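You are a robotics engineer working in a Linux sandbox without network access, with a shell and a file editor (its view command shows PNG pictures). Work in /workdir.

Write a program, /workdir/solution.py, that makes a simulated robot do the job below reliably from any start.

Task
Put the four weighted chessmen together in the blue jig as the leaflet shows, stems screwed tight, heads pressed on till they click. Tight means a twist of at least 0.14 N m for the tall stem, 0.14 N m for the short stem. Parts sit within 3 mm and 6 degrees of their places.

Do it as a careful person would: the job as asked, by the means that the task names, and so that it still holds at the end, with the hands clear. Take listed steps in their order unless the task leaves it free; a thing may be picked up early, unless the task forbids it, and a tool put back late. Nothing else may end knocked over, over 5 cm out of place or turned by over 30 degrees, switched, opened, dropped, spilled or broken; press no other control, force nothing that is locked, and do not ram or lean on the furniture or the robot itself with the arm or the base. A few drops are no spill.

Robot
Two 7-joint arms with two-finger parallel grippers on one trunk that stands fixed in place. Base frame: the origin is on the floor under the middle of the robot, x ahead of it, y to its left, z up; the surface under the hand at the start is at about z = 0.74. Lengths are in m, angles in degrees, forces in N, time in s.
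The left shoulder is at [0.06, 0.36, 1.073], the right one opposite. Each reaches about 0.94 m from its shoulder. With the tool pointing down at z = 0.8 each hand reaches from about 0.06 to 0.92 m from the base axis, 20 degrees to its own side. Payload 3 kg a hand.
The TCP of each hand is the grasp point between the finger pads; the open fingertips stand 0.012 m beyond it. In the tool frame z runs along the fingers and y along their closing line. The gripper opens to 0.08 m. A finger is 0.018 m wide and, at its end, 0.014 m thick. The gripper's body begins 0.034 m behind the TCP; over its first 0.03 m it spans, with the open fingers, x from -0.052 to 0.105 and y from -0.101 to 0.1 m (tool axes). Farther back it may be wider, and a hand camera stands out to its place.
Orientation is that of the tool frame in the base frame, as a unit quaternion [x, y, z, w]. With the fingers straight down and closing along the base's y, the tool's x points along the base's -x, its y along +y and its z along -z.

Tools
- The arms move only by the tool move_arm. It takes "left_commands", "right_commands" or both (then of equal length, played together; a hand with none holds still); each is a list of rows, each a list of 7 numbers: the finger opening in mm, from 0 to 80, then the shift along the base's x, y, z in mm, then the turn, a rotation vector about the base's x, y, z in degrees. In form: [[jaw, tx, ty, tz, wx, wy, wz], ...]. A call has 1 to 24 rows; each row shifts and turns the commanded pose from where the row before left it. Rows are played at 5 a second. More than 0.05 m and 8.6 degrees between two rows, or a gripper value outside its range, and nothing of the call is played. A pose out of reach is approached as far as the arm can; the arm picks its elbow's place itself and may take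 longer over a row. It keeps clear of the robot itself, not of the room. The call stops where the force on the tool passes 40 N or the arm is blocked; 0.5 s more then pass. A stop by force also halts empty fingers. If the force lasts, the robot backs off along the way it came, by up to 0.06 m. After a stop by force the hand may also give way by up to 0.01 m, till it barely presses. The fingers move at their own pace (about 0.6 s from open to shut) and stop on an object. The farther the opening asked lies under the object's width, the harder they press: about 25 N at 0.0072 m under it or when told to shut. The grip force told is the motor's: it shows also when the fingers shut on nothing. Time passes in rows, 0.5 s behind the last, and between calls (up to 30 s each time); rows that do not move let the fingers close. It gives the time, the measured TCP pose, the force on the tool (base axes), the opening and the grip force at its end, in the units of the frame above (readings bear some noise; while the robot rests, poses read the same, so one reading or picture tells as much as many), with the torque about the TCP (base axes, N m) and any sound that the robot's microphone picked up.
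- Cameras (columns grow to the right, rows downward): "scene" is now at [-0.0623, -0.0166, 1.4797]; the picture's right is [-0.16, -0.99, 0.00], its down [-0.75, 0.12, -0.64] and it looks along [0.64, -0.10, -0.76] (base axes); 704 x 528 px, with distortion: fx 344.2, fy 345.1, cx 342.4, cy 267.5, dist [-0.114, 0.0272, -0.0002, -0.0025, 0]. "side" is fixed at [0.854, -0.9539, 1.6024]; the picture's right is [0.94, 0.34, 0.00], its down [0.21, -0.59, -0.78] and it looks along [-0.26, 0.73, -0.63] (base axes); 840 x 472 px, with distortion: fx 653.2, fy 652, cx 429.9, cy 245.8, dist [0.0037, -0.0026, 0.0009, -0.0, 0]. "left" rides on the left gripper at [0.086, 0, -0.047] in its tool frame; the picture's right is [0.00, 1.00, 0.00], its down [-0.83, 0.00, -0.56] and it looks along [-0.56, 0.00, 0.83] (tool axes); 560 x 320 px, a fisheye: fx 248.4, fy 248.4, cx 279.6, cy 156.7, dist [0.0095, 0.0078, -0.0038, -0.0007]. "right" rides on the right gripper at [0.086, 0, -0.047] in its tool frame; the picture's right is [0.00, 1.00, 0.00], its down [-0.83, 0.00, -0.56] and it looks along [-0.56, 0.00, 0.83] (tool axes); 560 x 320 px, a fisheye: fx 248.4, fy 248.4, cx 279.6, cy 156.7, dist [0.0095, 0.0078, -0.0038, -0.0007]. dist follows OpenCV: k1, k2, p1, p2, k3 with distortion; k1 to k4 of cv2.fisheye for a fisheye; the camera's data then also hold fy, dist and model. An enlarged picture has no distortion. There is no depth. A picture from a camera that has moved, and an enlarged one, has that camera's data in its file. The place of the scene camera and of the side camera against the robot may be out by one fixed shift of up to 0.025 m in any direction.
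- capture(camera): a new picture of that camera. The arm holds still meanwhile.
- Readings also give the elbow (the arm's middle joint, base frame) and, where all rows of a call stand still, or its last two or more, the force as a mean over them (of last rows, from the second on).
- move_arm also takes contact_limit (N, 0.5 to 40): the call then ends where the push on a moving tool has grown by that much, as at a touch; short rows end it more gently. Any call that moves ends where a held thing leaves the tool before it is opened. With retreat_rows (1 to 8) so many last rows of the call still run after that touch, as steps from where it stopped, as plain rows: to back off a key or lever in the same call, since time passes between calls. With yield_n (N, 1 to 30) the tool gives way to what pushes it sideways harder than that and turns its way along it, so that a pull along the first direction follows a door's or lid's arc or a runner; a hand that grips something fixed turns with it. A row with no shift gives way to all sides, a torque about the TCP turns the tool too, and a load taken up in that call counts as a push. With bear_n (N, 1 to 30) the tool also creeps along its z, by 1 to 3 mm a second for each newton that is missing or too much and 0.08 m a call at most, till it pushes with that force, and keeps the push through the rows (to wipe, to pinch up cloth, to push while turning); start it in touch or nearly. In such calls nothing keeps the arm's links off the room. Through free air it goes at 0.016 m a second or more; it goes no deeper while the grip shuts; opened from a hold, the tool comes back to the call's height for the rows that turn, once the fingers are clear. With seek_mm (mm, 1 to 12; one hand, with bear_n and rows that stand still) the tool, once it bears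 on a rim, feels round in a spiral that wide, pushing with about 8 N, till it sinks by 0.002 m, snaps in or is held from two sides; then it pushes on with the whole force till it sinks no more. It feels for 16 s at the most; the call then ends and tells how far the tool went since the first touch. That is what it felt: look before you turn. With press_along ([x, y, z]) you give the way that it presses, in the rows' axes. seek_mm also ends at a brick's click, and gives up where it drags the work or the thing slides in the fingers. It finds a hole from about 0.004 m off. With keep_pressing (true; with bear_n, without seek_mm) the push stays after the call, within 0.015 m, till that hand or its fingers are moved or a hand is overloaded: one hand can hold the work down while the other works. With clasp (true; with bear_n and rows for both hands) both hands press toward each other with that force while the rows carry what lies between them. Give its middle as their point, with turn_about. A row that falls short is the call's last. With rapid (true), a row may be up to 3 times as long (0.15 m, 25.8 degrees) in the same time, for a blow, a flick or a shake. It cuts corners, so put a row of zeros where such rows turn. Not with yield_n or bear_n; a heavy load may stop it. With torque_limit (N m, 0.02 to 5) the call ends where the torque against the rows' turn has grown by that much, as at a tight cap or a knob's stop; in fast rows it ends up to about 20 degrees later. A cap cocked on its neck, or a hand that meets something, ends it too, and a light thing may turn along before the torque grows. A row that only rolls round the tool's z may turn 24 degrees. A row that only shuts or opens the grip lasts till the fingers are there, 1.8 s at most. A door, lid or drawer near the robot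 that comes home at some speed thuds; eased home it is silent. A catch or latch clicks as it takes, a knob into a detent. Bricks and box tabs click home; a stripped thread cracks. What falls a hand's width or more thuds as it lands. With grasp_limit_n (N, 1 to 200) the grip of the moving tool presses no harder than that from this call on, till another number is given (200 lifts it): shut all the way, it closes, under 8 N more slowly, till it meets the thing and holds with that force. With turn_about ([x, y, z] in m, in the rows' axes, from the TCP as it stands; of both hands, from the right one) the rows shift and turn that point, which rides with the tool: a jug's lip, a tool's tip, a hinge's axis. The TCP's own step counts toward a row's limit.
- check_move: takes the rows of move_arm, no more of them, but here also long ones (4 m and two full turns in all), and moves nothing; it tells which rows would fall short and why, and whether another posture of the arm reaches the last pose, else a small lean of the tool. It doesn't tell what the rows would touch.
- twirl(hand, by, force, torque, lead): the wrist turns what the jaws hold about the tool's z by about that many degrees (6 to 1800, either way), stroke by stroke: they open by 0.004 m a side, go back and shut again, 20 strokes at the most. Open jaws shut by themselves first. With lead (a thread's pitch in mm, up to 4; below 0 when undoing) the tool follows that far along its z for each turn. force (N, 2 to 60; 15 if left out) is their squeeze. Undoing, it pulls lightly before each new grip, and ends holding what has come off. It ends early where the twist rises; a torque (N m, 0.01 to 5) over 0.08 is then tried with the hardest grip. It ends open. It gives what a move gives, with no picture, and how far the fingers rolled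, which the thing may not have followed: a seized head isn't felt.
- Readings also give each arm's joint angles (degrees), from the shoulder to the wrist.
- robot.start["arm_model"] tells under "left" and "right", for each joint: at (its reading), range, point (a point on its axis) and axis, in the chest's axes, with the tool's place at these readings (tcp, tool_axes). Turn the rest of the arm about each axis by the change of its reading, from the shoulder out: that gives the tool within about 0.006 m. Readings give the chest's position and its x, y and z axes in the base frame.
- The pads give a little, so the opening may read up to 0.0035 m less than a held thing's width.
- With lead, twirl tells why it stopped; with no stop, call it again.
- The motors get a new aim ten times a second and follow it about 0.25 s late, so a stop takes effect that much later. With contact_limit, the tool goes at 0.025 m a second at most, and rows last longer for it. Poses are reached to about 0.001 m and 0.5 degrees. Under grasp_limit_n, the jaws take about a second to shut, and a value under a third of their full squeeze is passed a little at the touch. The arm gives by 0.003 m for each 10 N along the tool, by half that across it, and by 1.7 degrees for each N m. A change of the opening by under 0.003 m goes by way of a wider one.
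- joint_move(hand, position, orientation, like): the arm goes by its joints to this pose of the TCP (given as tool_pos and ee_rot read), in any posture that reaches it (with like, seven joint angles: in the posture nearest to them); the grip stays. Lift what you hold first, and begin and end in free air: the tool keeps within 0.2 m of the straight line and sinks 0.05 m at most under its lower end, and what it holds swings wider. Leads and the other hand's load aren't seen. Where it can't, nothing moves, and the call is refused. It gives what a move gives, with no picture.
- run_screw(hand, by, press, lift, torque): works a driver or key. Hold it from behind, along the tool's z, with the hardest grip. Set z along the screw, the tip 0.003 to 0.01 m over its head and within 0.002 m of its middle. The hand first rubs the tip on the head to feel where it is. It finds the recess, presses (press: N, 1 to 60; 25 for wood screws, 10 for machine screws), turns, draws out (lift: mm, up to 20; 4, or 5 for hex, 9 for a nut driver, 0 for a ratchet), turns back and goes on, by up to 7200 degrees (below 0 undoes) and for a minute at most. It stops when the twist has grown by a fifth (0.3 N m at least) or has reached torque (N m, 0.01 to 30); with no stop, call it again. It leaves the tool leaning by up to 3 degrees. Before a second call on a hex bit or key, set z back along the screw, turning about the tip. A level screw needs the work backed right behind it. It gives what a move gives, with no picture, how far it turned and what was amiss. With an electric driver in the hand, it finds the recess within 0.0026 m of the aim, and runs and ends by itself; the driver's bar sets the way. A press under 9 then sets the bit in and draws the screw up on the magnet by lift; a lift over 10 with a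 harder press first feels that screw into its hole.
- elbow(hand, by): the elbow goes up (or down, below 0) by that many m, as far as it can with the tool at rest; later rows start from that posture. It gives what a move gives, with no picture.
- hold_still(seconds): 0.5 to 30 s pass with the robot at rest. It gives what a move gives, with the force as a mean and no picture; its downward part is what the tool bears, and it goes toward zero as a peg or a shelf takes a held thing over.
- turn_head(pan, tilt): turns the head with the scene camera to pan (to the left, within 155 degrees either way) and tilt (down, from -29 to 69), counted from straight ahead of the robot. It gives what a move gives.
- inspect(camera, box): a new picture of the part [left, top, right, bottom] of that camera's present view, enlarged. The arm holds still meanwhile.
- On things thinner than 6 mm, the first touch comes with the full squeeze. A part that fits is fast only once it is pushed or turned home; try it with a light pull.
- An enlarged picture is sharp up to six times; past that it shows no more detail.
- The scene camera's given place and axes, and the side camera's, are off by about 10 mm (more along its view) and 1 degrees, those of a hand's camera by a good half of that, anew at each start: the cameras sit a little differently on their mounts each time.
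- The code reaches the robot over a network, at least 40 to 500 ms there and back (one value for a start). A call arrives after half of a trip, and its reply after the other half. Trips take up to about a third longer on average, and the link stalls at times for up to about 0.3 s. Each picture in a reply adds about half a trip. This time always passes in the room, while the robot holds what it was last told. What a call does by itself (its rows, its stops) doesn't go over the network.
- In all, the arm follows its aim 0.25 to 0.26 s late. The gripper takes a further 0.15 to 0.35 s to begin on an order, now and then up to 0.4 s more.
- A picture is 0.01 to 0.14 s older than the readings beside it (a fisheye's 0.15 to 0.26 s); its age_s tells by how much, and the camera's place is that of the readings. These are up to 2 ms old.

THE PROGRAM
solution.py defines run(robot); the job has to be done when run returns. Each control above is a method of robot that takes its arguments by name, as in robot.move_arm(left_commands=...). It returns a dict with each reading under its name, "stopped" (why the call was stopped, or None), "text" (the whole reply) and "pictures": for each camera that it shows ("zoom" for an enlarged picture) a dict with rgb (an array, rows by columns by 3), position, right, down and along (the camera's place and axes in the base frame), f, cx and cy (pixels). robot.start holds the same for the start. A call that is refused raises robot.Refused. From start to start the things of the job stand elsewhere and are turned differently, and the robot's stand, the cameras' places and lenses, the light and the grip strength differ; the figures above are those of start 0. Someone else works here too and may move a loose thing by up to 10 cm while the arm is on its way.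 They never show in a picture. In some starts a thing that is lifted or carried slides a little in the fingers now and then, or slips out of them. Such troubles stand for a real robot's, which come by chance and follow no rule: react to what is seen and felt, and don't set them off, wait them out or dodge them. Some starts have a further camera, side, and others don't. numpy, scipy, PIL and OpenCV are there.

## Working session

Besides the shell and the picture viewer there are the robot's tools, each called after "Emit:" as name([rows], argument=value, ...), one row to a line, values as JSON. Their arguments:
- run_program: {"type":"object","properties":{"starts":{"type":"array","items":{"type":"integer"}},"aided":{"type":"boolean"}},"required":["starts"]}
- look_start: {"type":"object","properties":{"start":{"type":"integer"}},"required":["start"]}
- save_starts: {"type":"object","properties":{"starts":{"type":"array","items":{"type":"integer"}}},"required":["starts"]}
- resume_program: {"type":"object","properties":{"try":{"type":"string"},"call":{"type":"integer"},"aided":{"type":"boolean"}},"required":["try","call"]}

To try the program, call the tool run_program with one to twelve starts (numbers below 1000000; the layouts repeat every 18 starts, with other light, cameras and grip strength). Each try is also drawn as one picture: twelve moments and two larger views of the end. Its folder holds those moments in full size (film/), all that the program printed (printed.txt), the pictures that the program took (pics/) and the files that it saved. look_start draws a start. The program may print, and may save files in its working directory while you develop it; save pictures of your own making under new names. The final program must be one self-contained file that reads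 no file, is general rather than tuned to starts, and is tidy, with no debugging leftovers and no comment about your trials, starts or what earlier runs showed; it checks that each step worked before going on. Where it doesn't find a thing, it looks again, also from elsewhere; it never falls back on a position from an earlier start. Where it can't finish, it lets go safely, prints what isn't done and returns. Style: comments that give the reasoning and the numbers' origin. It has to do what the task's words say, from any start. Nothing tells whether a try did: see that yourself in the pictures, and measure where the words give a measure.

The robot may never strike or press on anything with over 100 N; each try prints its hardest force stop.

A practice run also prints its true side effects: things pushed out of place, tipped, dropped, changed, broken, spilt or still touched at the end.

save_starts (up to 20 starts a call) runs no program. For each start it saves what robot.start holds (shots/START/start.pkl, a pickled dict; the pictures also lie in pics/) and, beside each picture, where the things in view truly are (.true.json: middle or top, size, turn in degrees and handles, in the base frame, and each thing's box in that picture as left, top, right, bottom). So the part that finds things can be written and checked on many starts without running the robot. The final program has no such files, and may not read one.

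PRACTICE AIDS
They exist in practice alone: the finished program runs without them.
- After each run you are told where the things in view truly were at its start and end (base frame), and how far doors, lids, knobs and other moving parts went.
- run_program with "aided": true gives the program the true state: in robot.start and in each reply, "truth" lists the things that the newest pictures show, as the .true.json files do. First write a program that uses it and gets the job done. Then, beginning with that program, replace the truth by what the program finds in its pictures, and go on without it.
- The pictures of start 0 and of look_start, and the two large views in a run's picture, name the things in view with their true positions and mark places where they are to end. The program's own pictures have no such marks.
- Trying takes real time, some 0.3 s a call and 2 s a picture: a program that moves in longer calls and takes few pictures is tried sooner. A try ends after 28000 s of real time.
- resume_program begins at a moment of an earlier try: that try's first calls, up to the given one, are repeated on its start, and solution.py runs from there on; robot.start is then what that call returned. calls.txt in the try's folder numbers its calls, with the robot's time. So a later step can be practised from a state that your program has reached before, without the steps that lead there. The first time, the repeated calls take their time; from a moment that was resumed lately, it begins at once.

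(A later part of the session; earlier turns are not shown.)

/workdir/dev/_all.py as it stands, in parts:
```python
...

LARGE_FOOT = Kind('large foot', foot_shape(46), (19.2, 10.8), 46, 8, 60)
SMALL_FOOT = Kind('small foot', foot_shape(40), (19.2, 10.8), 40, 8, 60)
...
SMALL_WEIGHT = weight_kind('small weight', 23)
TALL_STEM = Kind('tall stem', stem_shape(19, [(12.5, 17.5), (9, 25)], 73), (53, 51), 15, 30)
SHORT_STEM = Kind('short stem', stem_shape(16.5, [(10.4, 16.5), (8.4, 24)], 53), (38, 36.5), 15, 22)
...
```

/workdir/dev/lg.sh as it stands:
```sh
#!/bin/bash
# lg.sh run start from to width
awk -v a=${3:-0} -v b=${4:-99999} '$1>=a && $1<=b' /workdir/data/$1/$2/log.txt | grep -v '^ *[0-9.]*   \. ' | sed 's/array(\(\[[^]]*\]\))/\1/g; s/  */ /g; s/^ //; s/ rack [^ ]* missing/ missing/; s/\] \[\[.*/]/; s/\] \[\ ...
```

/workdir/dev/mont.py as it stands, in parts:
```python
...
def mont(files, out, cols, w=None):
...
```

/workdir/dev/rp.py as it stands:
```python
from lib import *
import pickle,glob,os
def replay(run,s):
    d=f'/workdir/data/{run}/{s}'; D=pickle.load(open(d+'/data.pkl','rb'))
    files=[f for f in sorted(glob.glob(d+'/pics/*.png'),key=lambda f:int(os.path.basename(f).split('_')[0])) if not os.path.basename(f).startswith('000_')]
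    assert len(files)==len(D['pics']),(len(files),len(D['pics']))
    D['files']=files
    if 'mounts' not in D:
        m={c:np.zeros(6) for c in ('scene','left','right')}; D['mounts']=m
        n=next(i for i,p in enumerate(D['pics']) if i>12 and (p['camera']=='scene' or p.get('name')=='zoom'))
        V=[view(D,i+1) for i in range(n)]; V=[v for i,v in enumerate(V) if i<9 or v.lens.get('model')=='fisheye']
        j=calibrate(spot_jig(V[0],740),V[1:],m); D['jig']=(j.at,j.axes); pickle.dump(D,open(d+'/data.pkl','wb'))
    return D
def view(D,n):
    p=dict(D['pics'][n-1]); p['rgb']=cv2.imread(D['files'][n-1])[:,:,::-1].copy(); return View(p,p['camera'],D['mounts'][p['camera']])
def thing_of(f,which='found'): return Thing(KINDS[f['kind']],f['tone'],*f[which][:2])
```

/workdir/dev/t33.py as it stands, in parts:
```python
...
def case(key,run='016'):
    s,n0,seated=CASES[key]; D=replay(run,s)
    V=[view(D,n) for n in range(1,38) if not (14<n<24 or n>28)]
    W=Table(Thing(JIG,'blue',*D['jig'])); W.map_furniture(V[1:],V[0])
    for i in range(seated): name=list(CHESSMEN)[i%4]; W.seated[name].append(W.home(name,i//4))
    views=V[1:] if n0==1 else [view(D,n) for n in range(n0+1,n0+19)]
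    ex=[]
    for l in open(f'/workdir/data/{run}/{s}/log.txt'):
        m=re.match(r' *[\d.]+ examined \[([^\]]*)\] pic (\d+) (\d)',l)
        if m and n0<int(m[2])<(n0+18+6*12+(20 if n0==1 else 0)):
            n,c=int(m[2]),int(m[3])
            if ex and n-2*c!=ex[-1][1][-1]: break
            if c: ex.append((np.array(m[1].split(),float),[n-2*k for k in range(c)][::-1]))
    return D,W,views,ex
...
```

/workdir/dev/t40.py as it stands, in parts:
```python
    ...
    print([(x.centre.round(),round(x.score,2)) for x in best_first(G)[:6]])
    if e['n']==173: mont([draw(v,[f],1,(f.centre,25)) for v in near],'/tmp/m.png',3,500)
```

```bash
cd /workdir/dev; export OMP_NUM_THREADS=1; python3 - <<'E'
from rp import *
D=replay('018',113)
last=None
for n,p in enumerate(D['pics'],1):
    if n<116: continue
    T=[(t['name'],t['centre'],t['tilt']) for t in p['truth'] if t['name'] in('tall stem','large foot') and abs(t['centre'][1]+0.062)>0.003]
    if T and T!=last: print(n,p['camera'],p['t'],T); last=T
ims=[]
for n in (117,118,119,120,121,123,125,126):
    im=cv2.imread(D['files'][n-1]); im=cv2.resize(im,(500,int(500*im.shape[0]/im.shape[1]))); cv2.putText(im,str(n),(5,20),0,0.7,(0,0,255),2); ims.append(im)
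mont(ims,'/tmp/m.png',4)
E
cd ..; dev/lg.sh 018 113 1170 4300 170 | grep -v 'examined' | head -50
```

```text
116 right 1104.9 [('large foot', [0.594, 0.014, 0.765], 0), ('tall stem', [0.536, -0.332, 0.78], 0)]
117 right 1128.4 [('large foot', [0.594, 0.014, 0.765], 0), ('tall stem', [0.594, 0.011, 0.856], 1)]
119 right 1161.0 [('large foot', [0.585, 0.01, 0.83], 3), ('tall stem', [0.583, 0.009, 0.873], 3)]
121 right 1166.2 [('large foot', [0.6, 0.006, 0.83], 3), ('tall stem', [0.601, 0.004, 0.873], 3)]
123 right 1173.8 [('large foot', [0.588, 0.021, 0.83], 3), ('tall stem', [0.587, 0.022, 0.872], 3)]
125 scene 1179.3 [('large foot', [0.38, -0.472, 1.068], 3), ('tall stem', [0.38, -0.47, 1.111], 3)]
134 left 1189.1 [('large foot', [0.38, -0.472, 1.068], 2), ('tall stem', [0.38, -0.47, 1.111], 2)]
139 right 1213.4 [('large foot', [0.621, -0.129, 0.99], 13), ('tall stem', [0.629, -0.123, 1.032], 13)]
140 right 1216.6 [('large foot', [0.665, -0.247, 0.989], 9), ('tall stem', [0.658, -0.248, 1.031], 9)]
141 right 1219.9 [('large foot', [0.67, -0.374, 0.988], 5), ('tall stem', [0.672, -0.371, 1.03], 5)]
142 right 1224.1 [('large foot', [0.408, -0.398, 0.988], 9), ('tall stem', [0.412, -0.393, 1.031], 9)]
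143 right 1228.2 [('large foot', [0.407, -0.126, 0.989], 9), ('tall stem', [0.412, -0.122, 1.032], 9)]
144 left 1250.9 [('large foot', [0.463, -0.414, 0.762], 99), ('tall stem', [0.479, -0.453, 0.756], 99)]
310 right 2098.3 [('large foot', [0.674, -0.381, 0.768], 44), ('tall stem', [0.696, -0.361, 0.799], 44)]
312 scene 2107.5 [('large foot', [0.7, -0.356, 0.762], 99), ('tall stem', [0.732, -0.328, 0.756], 99)]
409 right 2546.4 [('large foot', [0.722, -0.336, 0.778], 96), ('tall stem', [0.68, -0.338, 0.774], 96)]
411 scene 2556.4 [('large foot', [0.721, -0.336, 0.762], 99), ('tall stem', [0.679, -0.338, 0.756], 99)]
414 right 2609.5 [('large foot', [0.724, -0.353, 0.764], 22), ('tall stem', [0.722, -0.338, 0.804], 22)]
416 scene 2617.0 [('large foot', [0.72, -0.356, 0.757], 0), ('tall stem', [0.72, -0.356, 0.8], 0)]
1173.8 at home white tall stem pic 124 score 0.09 moved [-0.1 0.2 9.4] [-0.1 -0. -0. ] true-found [ 0.5 -76. -11.2] yaw 99 tilt 0
1228.2 stock 4 weakest [] missing [('tall stem', 'white')]
1609.4 TROUBLE ('king', 2) no white tall stem is to be seen
2045.0 stock 5 weakest ['white tall stem [ 463. -416. 764.] 99 0.42'] missing []
2045.0 move white tall stem [ 462.8 -416.1 764. ] right [ 482.4 -464. 758.3 -67.7 -46. ] None tilt 99.32 cost 276.0 to [ 696. -360. 741.3] 0.0
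2079.1 locate white tall stem pic 309 score 0.61 moved [ 1. -0.3 -1.2] [0.8 1.1 0.2] true-found [ 0.1 0.4 -0.2] yaw 151 tilt 99
2090.5 gripped white tall stem width 14.8 opening 13.5
2098.3 in hand white tall stem pic 311 score 0.12 moved [0. 0. 0.] [0. 0. 0.] true-found [-1.5 -1.7 2.6] yaw -117 tilt 44
2107.5 move white tall stem [ 695.8 -360.3 741.3] right [ 695.8 -360.3 794.3 420. 0. ] None tilt 0.0 cost 0.0 to [593.6 13.8 763.3] 0.0
2115.8 locate white tall stem pic 314 score 0.04 moved [3.5 0.5 0. ] [ 0. 0. -0.] true-found [ 32.7 31.8 -25.8] yaw 152 tilt 99
2115.8 TROUBLE ('king', 2) the white tall stem is not where it was seen
2174.2 stock 4 weakest [] missing [('tall stem', 'white')]
2506.0 stock 5 weakest ['white tall stem [ 700. -355. 764.] 99 0.41'] missing []
2506.0 move white tall stem [ 700.5 -354.8 763.9] right [ 738.1 -321.4 757.7 41.7 0. ] None tilt 99.25 cost 0.0 to [ 720. -336. 761.1] 97.0
2529.9 locate white tall stem pic 408 score 0.56 moved [0.3 0.3 0.3] [-1.1 -0.7 0.1] true-found [ 1.4 -0. -1.7] yaw 155 tilt 99
2538.4 gripped white tall stem width 14.89 opening 13.5
2546.4 in hand white tall stem pic 410 score 0.17 moved [0. 0. 0.] [0. 0. 0.] true-found [-0.5 -0.3 -1.8] yaw 161 tilt 96
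2556.4 move white tall stem [ 720.9 -336.2 761.1] right [ 669.6 -338.1 757.9 2.1 22. ] None tilt 97.0 cost 132.0 to [ 720. -336. 741.3] 0.0
2589.6 locate white tall stem pic 413 score 0.58 moved [-1.3 0.9 1. ] [ 1.3 -1.6 0.4] true-found [-0.4 -1.2 -1.2] yaw 154 tilt 99
2601.7 gripped white tall stem width 14.88 opening 14.0
2609.5 in hand white tall stem pic 415 score 0.14 moved [0. 0. 0.] [0. 0. 0.] true-found [ 0.2 -1.3 1.5] yaw -105 tilt 22
2617.0 move white tall stem [ 718.6 -335.8 741.3] right [ 718.6 -335.8 794.3 434.8 0. ] None tilt 0.0 cost 0.0 to [593.6 13.8 763.3] 0.0
2631.2 locate white tall stem pic 418 score 0.17 moved [ 3.4 -5.4 -0. ] [ 0. -0. 0.] true-found [ -2.1 -14.9 18.2] yaw -104 tilt 0
2631.2 TROUBLE ('king', 2) the white tall stem is not where it was seen
2690.3 stock 4 weakest [] missing [('tall stem', 'white')]
3003.4 TROUBLE ('king', 2) no white tall stem is to be seen
3418.0 TROUBLE ('king', 2) no white tall stem is to be seen
3824.4 TROUBLE ('king', 2) no white tall stem is to be seen
4206.1 TROUBLE ('king', 2) no white tall stem is to be seen
4223.0 END cpu 952.75 pictures 768
```

View /tmp/m.png

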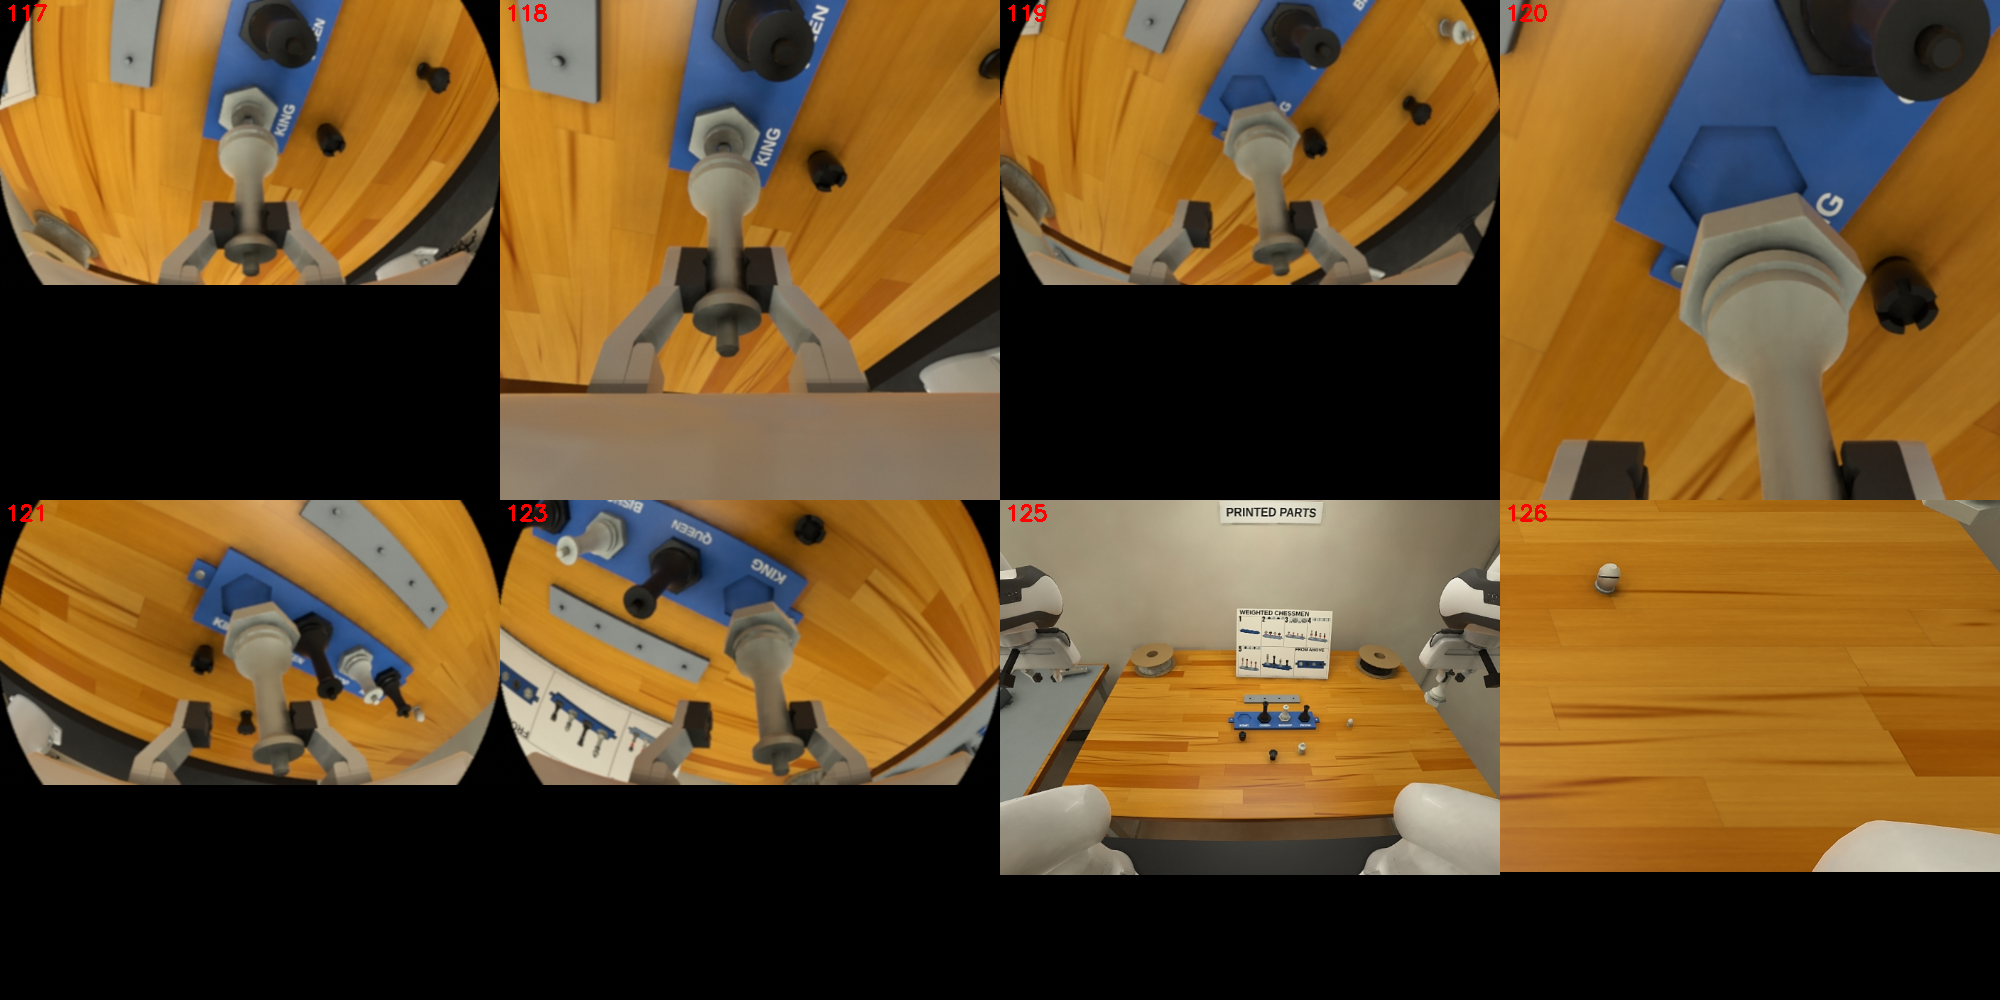

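```bash
cd /workdir/dev; export OMP_NUM_THREADS=1; python3 - <<'E'
from rp import *
D=replay('018',113)
ims=[]
for n in (117,119,121):
    im=cv2.imread(D['files'][n-1])[170:320,180:380]; ims.append(cv2.resize(im,None,fx=3.3,fy=3.3,interpolation=cv2.INTER_CUBIC))
im=cv2.imread(D['files'][117])[240:480,120:440]; ims.append(cv2.resize(im,(660,495),interpolation=cv2.INTER_CUBIC))
mont(ims,'/tmp/m.png',2)
E
cd ..; grep -h 'gripped.*stem' data/01[3-8]/*/log.txt | awk '{print $4,$9}' | sort | uniq -c | awk '{printf "%s:%s x%s  ",$2,$3,$1}'; echo; grep -H 'in hand' data/01[3-8]/*/log.txt | grep -v 'moved \[ *-\?0\. *-\?0\. *-\?0\. *\]' | sed 's/data\///; s/\/log.txt//; s/  */ /g' | cut -c1-150; grep -n -B1 -A12 ' 1128\.' runs/018_start113/calls.txt | cut -c1-170 | head -30
```

```text
short:14.2 x1  short:14.3 x1  short:14.4 x4  short:14.5 x10  short:14.6 x7  short:14.7 x8  short:14.8 x10  short:14.9 x7  short:15.0 x3  short:15.1 x4  short:15.2 x2  short:15.3 x1  short:15.5 x1  short:20.6 x1  tall:13.5 x2  tall:13.7 x1  tall:13.8 x1  tall:13.9 x5  tall:14.0 x8  tall:14.1 x7  tall:14.2 x5  tall:14.3 x5  tall:14.4 x6  tall:14.5 x2  tall:14.6 x3  
013/0: 173.6 in hand black small foot pic 40 score 0.75 moved [-1.5 0.1 0.3] [-0.1 0.5 0. ] true-found [-0.3 -2.2 0.1] yaw 0 tilt 1
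013/0: 219.6 in hand white small foot pic 47 score 0.71 moved [0.1 0.4 0.8] [0.1 0.6 0. ] true-found [-0.8 0.2 -0. ] yaw 0 tilt 1
013/0: 331.1 in hand white small foot pic 69 score 0.7 moved [-0.4 0.6 -0.2] [0. 0.8 0.1] true-found [-0.9 -0.4 -0.3] yaw 0 tilt 0
013/0: 394.8 in hand black large foot pic 76 score 0.72 moved [-0.4 0.3 0.1] [ 0.2 0.3 -0. ] true-found [-0. 0.7 -0.5] yaw 0 tilt 0
013/0: 434.1 in hand white large foot pic 83 score 0.64 moved [ 0.3 -0. -0.3] [ 0.1 0.2 -0.1] true-found [-0.8 0.2 -0.2] yaw 0 tilt 0
013/0: 472.8 in hand steel small weight pic 90 score 0.39 moved [-0.4 0. -1.3] [ 0. -3.2 0. ] true-found [-1.3 -0.3 -1.5] yaw 15 tilt 0
013/0: 603.3 in hand steel small weight pic 117 score 0.39 moved [-0.1 0. -0. ] [ 0. -0.6 -0. ] true-found [-0.8 -0.3 -0.4] yaw -48 tilt 1
013/0: 652.0 in hand steel large weight pic 124 score 0.36 moved [ 0.5 0. -2.4] [ 0. -7.4 0. ] true-found [ 0.5 0.3 -3.6] yaw 79 tilt 1
013/0: 699.4 in hand steel large weight pic 131 score 0.59 moved [-0.5 0.1 -0.1] [ 0. -1. -0.] true-found [-0.2 -0.4 -0.1] yaw -173 tilt 0
013/0: 742.2 in hand black short stem pic 138 score 0.58 moved [-0.8 -0.1 -0. ] [ 0. -0.3 -0. ] true-found [ 0.2 -1.5 -0.4] yaw 158 tilt 0
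013/0: 899.9 in hand white short stem pic 145 score 0.43 moved [0.7 0. 1. ] [ 0. -0.4 0. ] true-found [-0. -0.2 -0.5] yaw -167 tilt 0
013/0:1073.7 in hand black tall stem pic 152 score 0.61 moved [-1.1 -0.1 1.2] [-0.1 0.2 0. ] true-found [-0.5 -1.3 0.1] yaw -32 tilt 1
013/0:1225.5 in hand white tall stem pic 159 score 0.57 moved [ 0.3 -0.3 0.5] [ 0.1 -0.4 0. ] true-found [ 0.3 -0.8 0. ] yaw -4 tilt 1
013/0:1389.7 in hand black rook head pic 166 score 0.6 moved [-1.1 0.4 0.5] [-0. -0.7 -0.1] true-found [-1.7 -0.7 -0. ] yaw -1 tilt 1
013/0:1431.0 in hand white bishop head pic 173 score 0.13 moved [ 0.7 0. -0.8] [ 0. 0.6 -0. ] true-found [-0.9 0.2 -0.4] yaw -117 tilt 1
013/0:1480.1 in hand black queen head pic 180 score 0.57 moved [ 1.1 0.8 -1.4] [-0.2 0.6 -0. ] true-found [-0.4 -0. -1.5] yaw -20 tilt 1
013/0:1550.3 in hand white king head pic 187 score 0.48 moved [ 0.5 -0.1 -1.3] [ 0. -1.3 -0. ] true-found [-0.3 -0.4 -1.1] yaw -12 tilt 1
013/0:1584.5 in hand white king head pic 192 score 0.57 moved [ 0.3 -0.2 -0.8] [ 0.1 -0.1 -0. ] true-found [-0.4 -0.2 -0.9] yaw -1 tilt 0
013/10: 167.3 in hand white king head pic 40 score 0.33 moved [-1.7 0.5 0.5] [ 0.2 2.4 -0. ] true-found [-1.4 -2. -0.4] yaw 0 tilt 1
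013/10: 206.3 in hand black small foot pic 45 score 0.69 moved [-0.1 -0.2 0.3] [-0.1 0.7 -0.1] true-found [-0.1 2.5 -0.5] yaw 0 tilt 0
013/10: 303.0 in hand black small foot pic 67 score 0.62 moved [-1.4 -0.5 0.1] [-0.1 0.5 -0.1] true-found [-0.2 1.7 -0.5] yaw 0 tilt 0
013/10: 331.5 in hand white small foot pic 74 score 0.63 moved [ 1.1 -0.1 -0.6] [-0.1 0.5 0. ] true-found [ 0.8 0.9 -0.4] yaw 0 tilt 0
013/10: 375.1 in hand black large foot pic 81 score 0.67 moved [-1.3 -0.1 0. ] [-0.1 0.8 -0. ] true-found [ 0.6 1.6 -0.4] yaw 0 tilt 0
013/10: 407.8 in hand white large foot pic 88 score 0.65 moved [ 0.1 -0.3 2.6] [-0.1 -0.4 0. ] true-found [-0.2 0.5 -0.8] yaw 0 tilt 1
013/10: 426.9 in hand white large foot pic 90 score 0.82 moved [-0.2 -0.6 3.6] [-0.2 -0.6 -0.1] true-found [ 0.8 1. -0.8] yaw 0 tilt 0
013/10: 517.4 in hand white large foot pic 112 score 0.62 moved [ 0.1 -0.4 -0.7] [-0. 0.1 0. ] true-found [-0. 0.9 -0.4] yaw 0 tilt 0
013/10: 555.9 in hand steel small weight pic 119 score 0.66 moved [-0.1 -0.1 0.1] [-0. -0.9 -0. ] true-found [ 0.9 0.6 -0.8] yaw -22 tilt 0
013/10: 593.9 in hand steel small weight pic 126 score 0.35 moved [ 0.2 -0. -0.7] [-0. -2.3 -0. ] true-found [ 0. 0.3 -1.3] yaw -124 tilt 0
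013/10: 645.1 in hand steel large weight pic 136 score 0.77 moved [-0.2 0. 0.8] [-0. -1. 0.] true-found [-0.2 0. -0.1] yaw 16 tilt 0
013/10: 679.2 in hand steel large weight pic 141 score 0.52 moved [ 0.9 -0.1 -1.4] [-0. -0.3 -0. ] true-found [ 0.1 -0.6 -1.7] yaw 16 tilt 0
013/10: 731.7 in hand steel large weight pic 148 score 0.7 moved [-1. 0.1 -0.3] [ 0. -0.8 -0. ] true-found [ 1.7 -0.6 -0.3] yaw 153 tilt 0
013/10: 769.0 in hand black short stem pic 155 score 0.47 moved [-1.6 0.7 0.1] [ 0.2 1.9 -0. ] true-found [ 0.7 -2.2 0.2] yaw -110 tilt 0
013/10: 926.8 in hand white short stem pic 162 score 0.32 moved [-2. 0.3 0.5] [0.1 1.5 0. ] true-found [ 0.9 -2.2 -0.3] yaw 164 tilt 0
013/10:1077.6 in hand black tall stem pic 169 score 0.52 moved [-1.3 0.7 1.3] [ 0. 0.4 -0. ] true-found [ 1. -1.1 0.1] yaw 54 tilt 0
013/10:1224.8 in hand white tall stem pic 176 score 0.53 moved [-0.7 0.6 0.2] [ 0. -0.1 -0. ] true-found [ 0.8 -0.6 -0.5] yaw 121 tilt 0
013/10:1380.6 in hand black rook head pic 183 score 0.62 moved [-0.3 -0. -0.6] [-0. -0.3 0. ] true-found [ 0.3 0.5 -0.8] yaw 1 tilt 0
013/10:1428.9 in hand white bishop head pic 190 score 0.39 moved [ 0.3 -0.1 -0.2] [-0. 0.3 -0. ] true-found [ 0.4 1.3 -1.2] yaw -110 tilt 0
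013/10:1468.5 in hand black queen head pic 197 score 0.7 moved [-0.1 -0. -0.7] [-0.1 0.1 0. ] true-found [ 0.4 0.6 -1.1] yaw -3 tilt 0
013/10:1504.2 in hand white king head pic 204 score 0.31 moved [ 1.4 0.2 -0.3] [-0.1 -3.7 -0. ] true-found [ 1. -0.1 -0.6] yaw 2 tilt 0
013/15: 179.0 in hand black small foot pic 39 score 0.76 moved [-1.6 -0. 0.4] [-0. 0.9 -0. ] true-found [1.4 1.1 0.1] yaw 0 tilt 1
013/15: 214.4 in hand black small foot pic 44 score 0.28 moved [ 0.4 0.1 -0.1] [-0. 1.8 0. ] true-found [-1.5 -0.6 -0.4] yaw 0 tilt 0
013/15: 259.5 in hand white small foot pic 51 score 0.25 moved [ 2.3 0. -0.9] [ 0. -1.1 -0. ] true-found [ 0.3 0.5 -1.3] yaw 0 tilt 0
013/15: 314.2 in hand black large foot pic 58 score 0.72 moved [-0.7 -0.2 -0.5] [-0.4 0.3 0.1] true-found [0.5 1.5 0.1] yaw 0 tilt 0
013/15: 349.1 in hand white large foot pic 65 score 0.69 moved [-0.9 0. -0.9] [-0.1 1. 0.1] true-found [-0.2 0.3 0.1] yaw 0 tilt 0
013/15: 393.3 in hand steel small weight pic 72 score 0.49 moved [ 1.4 0.1 -1.3] [ 0. -0.4 -0. ] true-found [ 0.3 0. -0.4] yaw -179 tilt 0
013/15: 434.3 in hand steel small weight pic 79 score 0.42 moved [ 0.7 -0.1 -0.5] [-0. -0.4 0. ] true-found [-0.4 -1.2 -0.6] yaw -140 tilt 0
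013/15: 469.3 in hand steel large weight pic 86 score 0.62 moved [ 0.8 -0.1 -0.7] [-0.1 -0.8 0. ] true-found [-0.3 0.1 -0.6] yaw 89 tilt 1
013/15: 513.8 in hand steel large weight pic 93 score 0.59 moved [0. 0.1 0.3] [ 0.1 -0.9 0. ] true-found [-0.2 0.2 -0. ] yaw 102 tilt 0
013/15: 560.4 in hand black short stem pic 100 score 0.55 moved [0.7 0.3 0.4] [ 0.2 -2.2 0. ] true-found [ 0.6 -0.8 0.9] yaw -147 tilt 0
013/15: 711.7 in hand white short stem pic 107 score 0.34 moved [ 2.3 0.7 -1.5] [-0. -3.9 -0. ] true-found [ 0.3 0.7 -1. ] yaw 145 tilt 1
013/15: 860.4 in hand black tall stem pic 114 score 0.62 moved [-0.3 0.2 0.5] [ 0. 0.3 -0. ] true-found [ 0.4 -1.9 1.1] yaw 29 tilt 0
013/15:1096.0 in hand white tall stem pic 121 score 0.62 moved [0.5 0.3 0.3] [ 0. -0.4 -0. ] true-found [ 0.8 -0.8 0.4] yaw -178 tilt 0
013/15:1272.9 in hand black rook head pic 128 score 0.76 moved [-0.2 0.3 0. ] [-0.1 -0.5 0. ] true-found [-0.6 -0.9 0. ] yaw 1 tilt 0
013/15:1317.2 in hand black rook head pic 133 score 0.24 moved [ 3.7 0.2 -0.7] [-0. -0.6 -0. ] true-found [ 2.3 -0.3 -1.4] yaw 0 tilt 0
013/15:1375.5 in hand white bishop head pic 140 score 0.21 moved [-2.1 0. -0.9] [-0. -1.6 -0. ] true-found [ 0.4 -4.3 -0.4] yaw 35 tilt 0
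013/15:1487.0 in hand black queen head pic 165 score 0.78 moved [ 0.4 -0.3 -0.5] [-0. 2.1 -0.2] true-found [ 1.4 -0. -0.4] yaw -20 tilt 84
013/15:1536.1 in hand black queen head pic 170 score 0.79 moved [ 1.2 0.2 -0.7] [ 0. -0.3 0.1] true-found [ 0.6 0.1 -1.3] yaw 22 tilt 0
013/15:1570.8 in hand black queen head pic 175 score 0.57 moved [ 0.4 -0.5 -0.7] [ 0.1 -0. -0. ] true-found [ 0.1 -0.5 -0.4] yaw -20 tilt 0
013/15:1610.3 in hand white king head pic 182 score 0.52 moved [ 0. -0.5 -0.8] [0.1 0.1 0. ] true-found [-0.3 0.1 -0.4] yaw -4 tilt 0
013/8: 360.5 in hand black small foot pic 70 score 0.67 moved [-1.1 0.6 0.2] [0. 0.8 0. ] true-found [-0.9 -0.6 -0.9] yaw 0 tilt 0
013/8: 413.4 in hand white small foot pic 77 score 0.67 moved [ 0. -0.5 -0.6] [-0.2 -0.6 -0. ] true-found [-0.9 1.3 -0.9] yaw 0 tilt 1
013/8: 467.4 in hand black large foot pic 84 score 0.77 moved [-0.2 0.2 0.9] [-0. 0.8 -0. ] true-found [-1.6 -0.8 -0.8] yaw 0 tilt 0
013/8: 526.8 in hand white large foot pic 91 score 0.82 moved [-0.4 -0.1 -1.1] [-0.2 0.2 0.1] true-found [ 0.4 1.8 -1.7] yaw 0 tilt 0
013/8: 558.4 in hand white large foot pic 96 score 0.77 moved [ 0.8 -0.4 -0. ] [-0. -0.2 -0.1] true-found [-0.7 -0. -1.2] yaw -1 tilt 1
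013/8: 613.9 in hand steel small weight pic 103 score 0.37 moved [-0.4 0. -0.3] [ 0. -1.2 0. ] true-found [-0.2 -0.1 -0.7] yaw -154 tilt 0
013/8: 664.4 in hand steel small weight pic 110 score 0.29 moved [ 0.4 0.1 -0.4] [ 0. -1.6 0. ] true-found [ 0.5 0. -1. ] yaw -153 tilt 0
013/8: 713.5 in hand steel large weight pic 117 score 0.24 moved [-0.5 -0.1 -0.1] [-0. -0.6 0. ] true-found [-0.9 -0.4 -1.2] yaw 172 tilt 0
013/8: 765.8 in hand steel large weight pic 124 score 0.51 moved [ 1.1 0.1 -0.8] [ 0. -0.7 -0. ] true-found [ 1. 0.3 -1.9] yaw -160 tilt 0
013/8: 812.8 in hand black short stem pic 131 score 0.55 moved [-0.8 0.6 0.6] [-0. -0.8 -0. ] true-found [ 1.7 0.2 -0.1] yaw -158 tilt 0
013/8: 974.3 in hand white short stem pic 138 score 0.12 moved [-4.2 0.1 0.6] [ 0.1 5.6 -0. ] true-found [ 1.2 -4.5 0.9] yaw -179 tilt 0
013/8:1134.8 in hand black tall stem pic 145 score 0.46 moved [-0.4 0.8 1.1] [ 0.4 1.1 -0. ] true-found [ 1.1 -0.3 -0.1] yaw 100 tilt 0
013/8:1314.3 in hand white tall stem pic 152 score 0.22 moved [-4.1 0.4 3. ] [-0.2 4.1 0. ] true-found [ 1.2 -4.1 0.6] yaw -23 tilt 0
013/8:1478.4 in hand black rook head pic 159 score 0.53 moved [-0.5 0.3 -0.6] [-0.1 0.3 -0. ] true-found [ 0.4 -0.1 -1.3] yaw -1 tilt 1
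014/1: 202.3 in hand black small foot pic 41 score 0.63 moved [-2.4 -0.3 0.8] [-0. 1. 0.] true-found [-1.8 0.7 -0.2] yaw 0 tilt 0
014/1:1069.5 in hand black short stem pic 161 score 0.6 moved [-1.7 1. 1.1] [0. 1.5 0. ] true-found [ 0.8 -2. 0.5] yaw 99 tilt 0
014/12: 337.4 in hand black small foot pic 63 score 0.68 moved [-2.5 1. 4.2] [-0. 0.4 0. ] true-found [-2.4 0.4 -1. ] yaw 0 tilt 0
014/12:1333.3 in hand black tall stem pic 165 score 0.59 moved [-0. -0.4 3.2] [-0. -0. -0.] true-found [-0.4 0.1 -0.3] yaw 105 tilt 1
014/16: 261.7 in hand white small foot pic 48 score 0.71 moved [-0.7 1.1 0.3] [ 0. -0.6 0. ] true-found [ 0.8 -1.3 0.2] yaw 0 tilt 0
014/8: 215.5 in hand black small foot pic 42 score 0.69 moved [-2.2 1. 0.6] [0. 0.3 0. ] true-found [ 0.9 -2.3 -0.5] yaw 0 tilt 0
016/11: 182.2 in hand black small foot pic 42 score 0.76 moved [-1.1 0.8 0.6] [-0. 1.1 0. ] true-found [ 1.4 -1.2 -0.4] yaw 0 tilt 0
016/14: 850.8 in hand steel large weight pic 157 score 0.74 moved [-2.6 -0. 1.2] [ 0. 0.1 -0. ] true-found [-2.9 0.3 0.2] yaw 25 tilt 0
016/18: 185.4 in hand black small foot pic 42 score 0.66 moved [-1.4 1. 4.1] [ 0. -0.1 0. ] true-found [ 0.7 -1.9 -0.5] yaw 0 tilt 1
016/18: 920.3 in hand steel large weight pic 165 score 0.82 moved [-3.4 0.1 0.5] [-0. -0.4 0. ] true-found [0.8 3.4 0.3] yaw -173 tilt 0
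016/18:1461.5 in hand white tall stem pic 193 score 0.6 moved [0. 1.1 0.6] [ 0. -0. 0.] true-found [ 1. -0.6 -0.1] yaw -4 tilt 0
016/26: 364.6 in hand black small foot pic 78 score 0.78 moved [-1.7 -0.7 0.9] [-0. 0.3 -0. ] true-found [-0.8 -2.1 0.3] yaw 0 tilt 0
016/26: 568.2 in hand steel small weight pic 106 score 0.86 moved [-2.8 -0.1 1.4] [-0. 1. 0.] true-found [-2.8 -1.5 0.2] yaw -156 tilt 0
016/33: 240.6 in hand black small foot pic 48 score 0.76 moved [-1.6 0.9 0.5] [-0. 0.6 0. ] true-found [-0.2 -1.2 -0.5] yaw 0 tilt 0
016/33:1106.0 in hand black short stem pic 178 score 0.56 moved [-0. 0.9 1.1] [ 0. -0. 0.] true-found [ 1. -0.1 -0.4] yaw -149 tilt 0
016/7: 877.6 in hand black small foot pic 156 score 0.73 moved [-2.4 0.4 1.6] [-0. 0.3 0. ] true-found [-1.1 -1.4 -0.1] yaw -1 tilt 0
017/3: 256.6 in hand white small foot pic 49 score 0.8 moved [ 0. -0.3 5. ] [-0. 0. 0.] true-found [-0.4 -0.3 -1.1] yaw 0 tilt 1
017/3:2397.6 in hand steel large weight pic 525 score 0.62 moved [ 0. 0.1 -1.7] [-0. -0. 0.] true-found [-1.1 -2.7 -1.4] yaw -69 tilt 176
017/7: 443.3 in hand black small foot pic 94 score 0.86 moved [-2.9 0.8 1.2] [0. 0.4 0. ] true-found [ 3.1 -1.5 0.1] yaw 0 tilt 0
017/7: 662.8 in hand white small foot pic 134 score 0.78 moved [-1.7 0.9 0.7] [ 0. -0.8 -0. ] true-found [ 0.5 -1.9 0. ] yaw 0 tilt 0
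017/9: 414.3 in hand white small foot pic 92 score 0.79 moved [-1.2 1. 0.9] [ 0. -1.1 0. ] true-found [ 1. -2.7 -0.2] yaw 0 tilt 0
017/9:1051.3 in hand black large foot pic 207 score 0.7 moved [0. 0.4 3.2] [ 0. -0. -0.] true-found [ 0.5 -2. -1.1] yaw 0 tilt 3
018/109: 246.9 in hand black small foot pic 42 score 0.86 moved [-1.2 -0.9 0.8] [-0. 0.2 -0. ] true-found [-1.5 -0.7 0.7] yaw 0 tilt 0
018/110: 279.1 in hand black small foot pic 46 score 0.79 moved [-1. 0.9 1. ] [0. 0.7 0. ] true-found [-0.8 -1.9 -0.2] yaw 0 tilt 0
018/110: 992.8 in hand white short stem pic 114 score 0.5 moved [-0. 0.9 0.6] [ 0.1 -0. 0. ] true-found [ 0.2 -1. 0.1] yaw 12 tilt 0
018/112: 216.4 in hand black small foot pic 41 score 0.76 moved [0. 0.9 0.8] [ 0. -0. 0.] true-found [ 1.7 1.4 -0. ] yaw 0 tilt 0
018/113: 198.2 in hand black small foot pic 41 score 0.78 moved [-1.8 0.9 2.2] [-0. 0.6 0. ] true-found [ 1.6 -3.3 0.4] yaw 0 tilt 0
018/113: 389.3 in hand steel small weight pic 69 score 0.88 moved [-3.7 -0.1 0.8] [-0. 0.2 0. ] true-found [-0.9 3.7 0. ] yaw -120 tilt 0
018/113: 444.6 in hand steel small weight pic 76 score 0.81 moved [-3. -0.2 1.4] [-0. 0.1 0. ] true-found [-1.2 3.7 -0.4] yaw 3 tilt 0
018/113:1128.4 in hand white tall stem pic 118 score 0.57 moved [0. 0.7 4.5] [ 0. 0. -0.] true-found [ 0.9 -0. -1. ] yaw -17 tilt 1
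018/120: 478.5 in hand steel small weight pic 79 score 0.88 moved [-3.5 -0.1 1.2] [-0. 0.1 -0. ] true-found [ 0.3 4.1 -0. ] yaw -99 tilt 0
018/120: 574.3 in hand steel large weight pic 93 score 0.66 moved [-0. -0. -2.3] [0. 0. 0.] true-found [ 0.3 -0.1 -2.3] yaw 62 tilt 0
018/124:1159.7 in hand white large foot pic 236 score 0.91 moved [-1. 0.3 4.3] [ 0. -0.3 0. ] true-found [-0.3 1.4 -0.2] yaw 0 tilt 0
018/124:1409.0 in hand black short stem pic 273 score 0.73 moved [-0. 0.7 2.6] [ 0. -0. -0.] true-found [ 0.6 0.6 -0.5] yaw -28 tilt 0
018/124:1794.2 in hand black tall stem pic 287 score 0.78 moved [-0. 0.9 6.7] [ 0. -0. -0.] true-found [ 0.9 -0.1 0.4] yaw 16 tilt 0
018/124:2431.4 in hand black queen head pic 338 score 0.54 moved [ 0. 0.6 -0.1] [-0. -0. -0.] true-found [-0.1 0. -0.3] yaw 0 tilt 1
018/124:2480.6 in hand white king head pic 347 score 0.59 moved [-0. 0.4 -1.5] [-0. -0. 0.] true-found [-0.2 0. -0.5] yaw -4 tilt 1
018/125: 208.5 in hand black small foot pic 42 score 0.6 moved [ 0.3 0.4 -1.8] [-0. 3.7 0. ] true-found [-0.8 0. -3.3] yaw 0 tilt 0
018/125: 228.5 in hand black small foot pic 44 score 0.63 moved [-4.6 0.3 1.7] [0. 1.6 0. ] true-found [-0.5 5. -1.6] yaw 0 tilt 3
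018/125: 678.9 in hand steel large weight pic 115 score 0.62 moved [-0. 0. -1.7] [ 0. -0. -0.] true-found [-0.5 0.7 -2. ] yaw -15 tilt 0
664-664 1127.2 s move_arm
665:665 1128.4 s hold_still
666:666 1128.6 s capture
667:667 1128.9 s inspect
668-668 1131.5 s move_arm
669-669 1132.4 s move_arm
670-670 1133.3 s move_arm
671-671 1134.6 s move_arm
672-672 1135.5 s move_arm
673-673 1136.3 s move_arm
674-674 1137.2 s move_arm
675-675 1138.1 s move_arm
676-676 1139.0 s move_arm
677-677 1139.9 s move_arm
678-678 1142.2 s move_arm
679-679 1144.9 s move_arm
```

View /tmp/m.png

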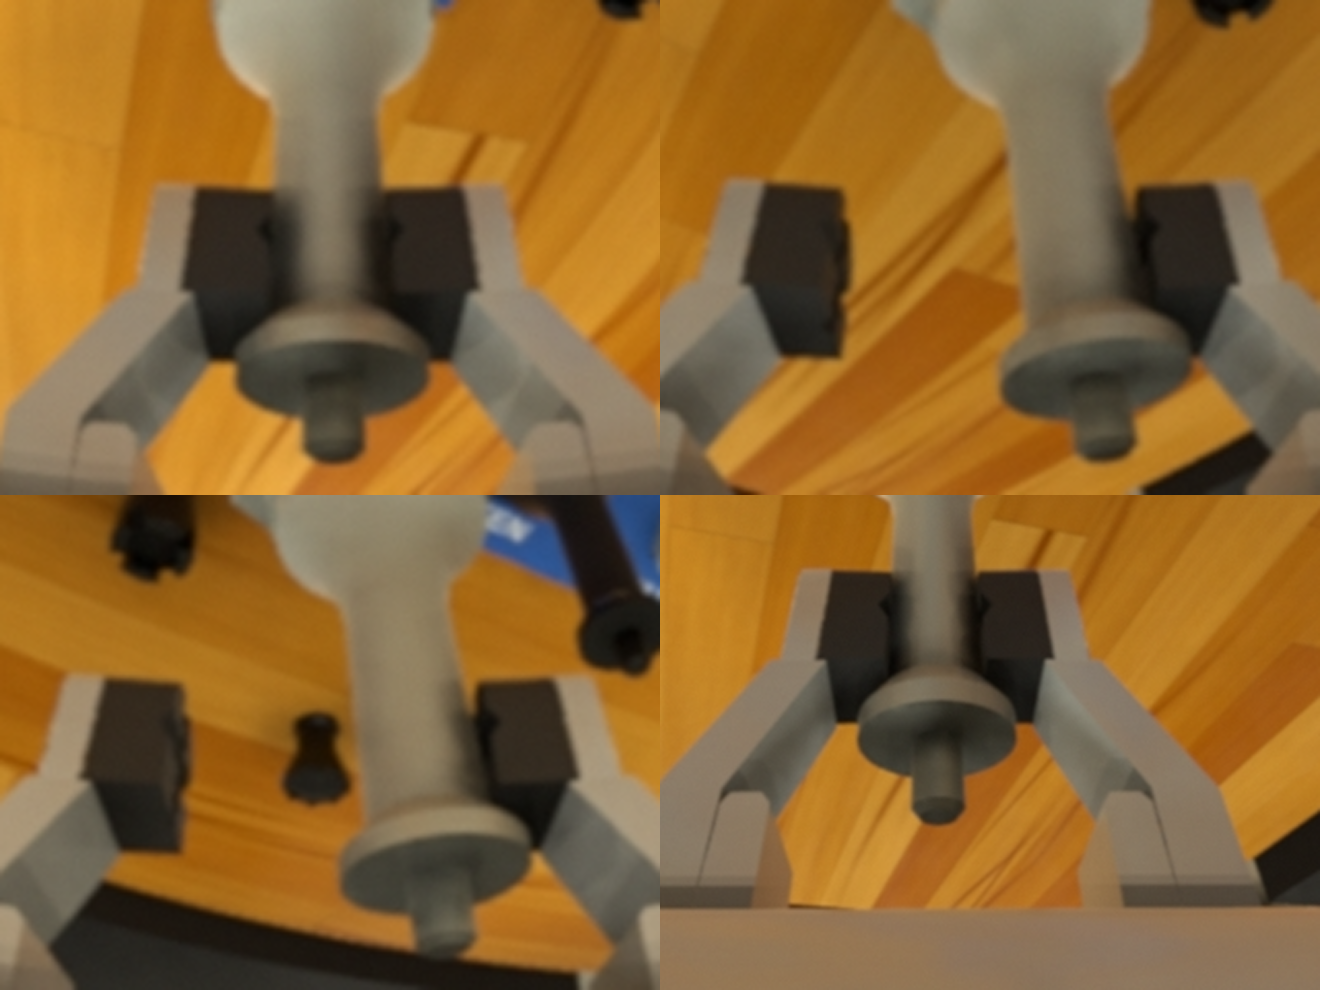

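```bash
cd /workdir; ls; ls dev dev/src; wc -l dev/src/*
```

```text
data
dev
pics
runs
shots
solution.py
start0
tools_montage.py
tools_stats.py
tools_stats2.py
dev:
_all.py
base.py
build.py
c1.py
conv16.py
data.py
e1.py
e2.py
e3.py
e4.py
e5.py
e6.py
e7.py
e8.py
ed.py
hand_old.py
jigfit.py
k008.npy
keep.sh
lg.sh
lib.py
mk_tables.py
mock.py
mont.py
rect.py
rp.py
showlog.sh
src
src_v1
src_v2
src_v3
src_v4
t1.py
t10.py
t11.py
t12.py
t13.py
t14.py
t15.py
t16.py
t17.py
t18.py
t19.py
t2.py
t20.py
t21.py
t22.py
t3.py
t30.py
t31.py
t32.py
t33.py
t34.py
t35.py
t36.py
t37.py
t38.py
t39.py
t4.py
t40.py
t41.py
t5.py
t6.py
t7.py
t8.py
t9.py
truth.py

dev/src:
05_head.py
10_base.py
12_dev.py
15_shapes.py
20_vision.py
25_find.py
27_table.py
30_arm.py
35_room.py
40_plan.py
50_job.py
60_dev.py
    11 dev/src/05_head.py
    63 dev/src/10_base.py
    54 dev/src/12_dev.py
   213 dev/src/15_shapes.py
   333 dev/src/20_vision.py
   120 dev/src/25_find.py
   171 dev/src/27_table.py
   148 dev/src/30_arm.py
   187 dev/src/35_room.py
   201 dev/src/40_plan.py
   512 dev/src/50_job.py
    50 dev/src/60_dev.py
  2063 total
```

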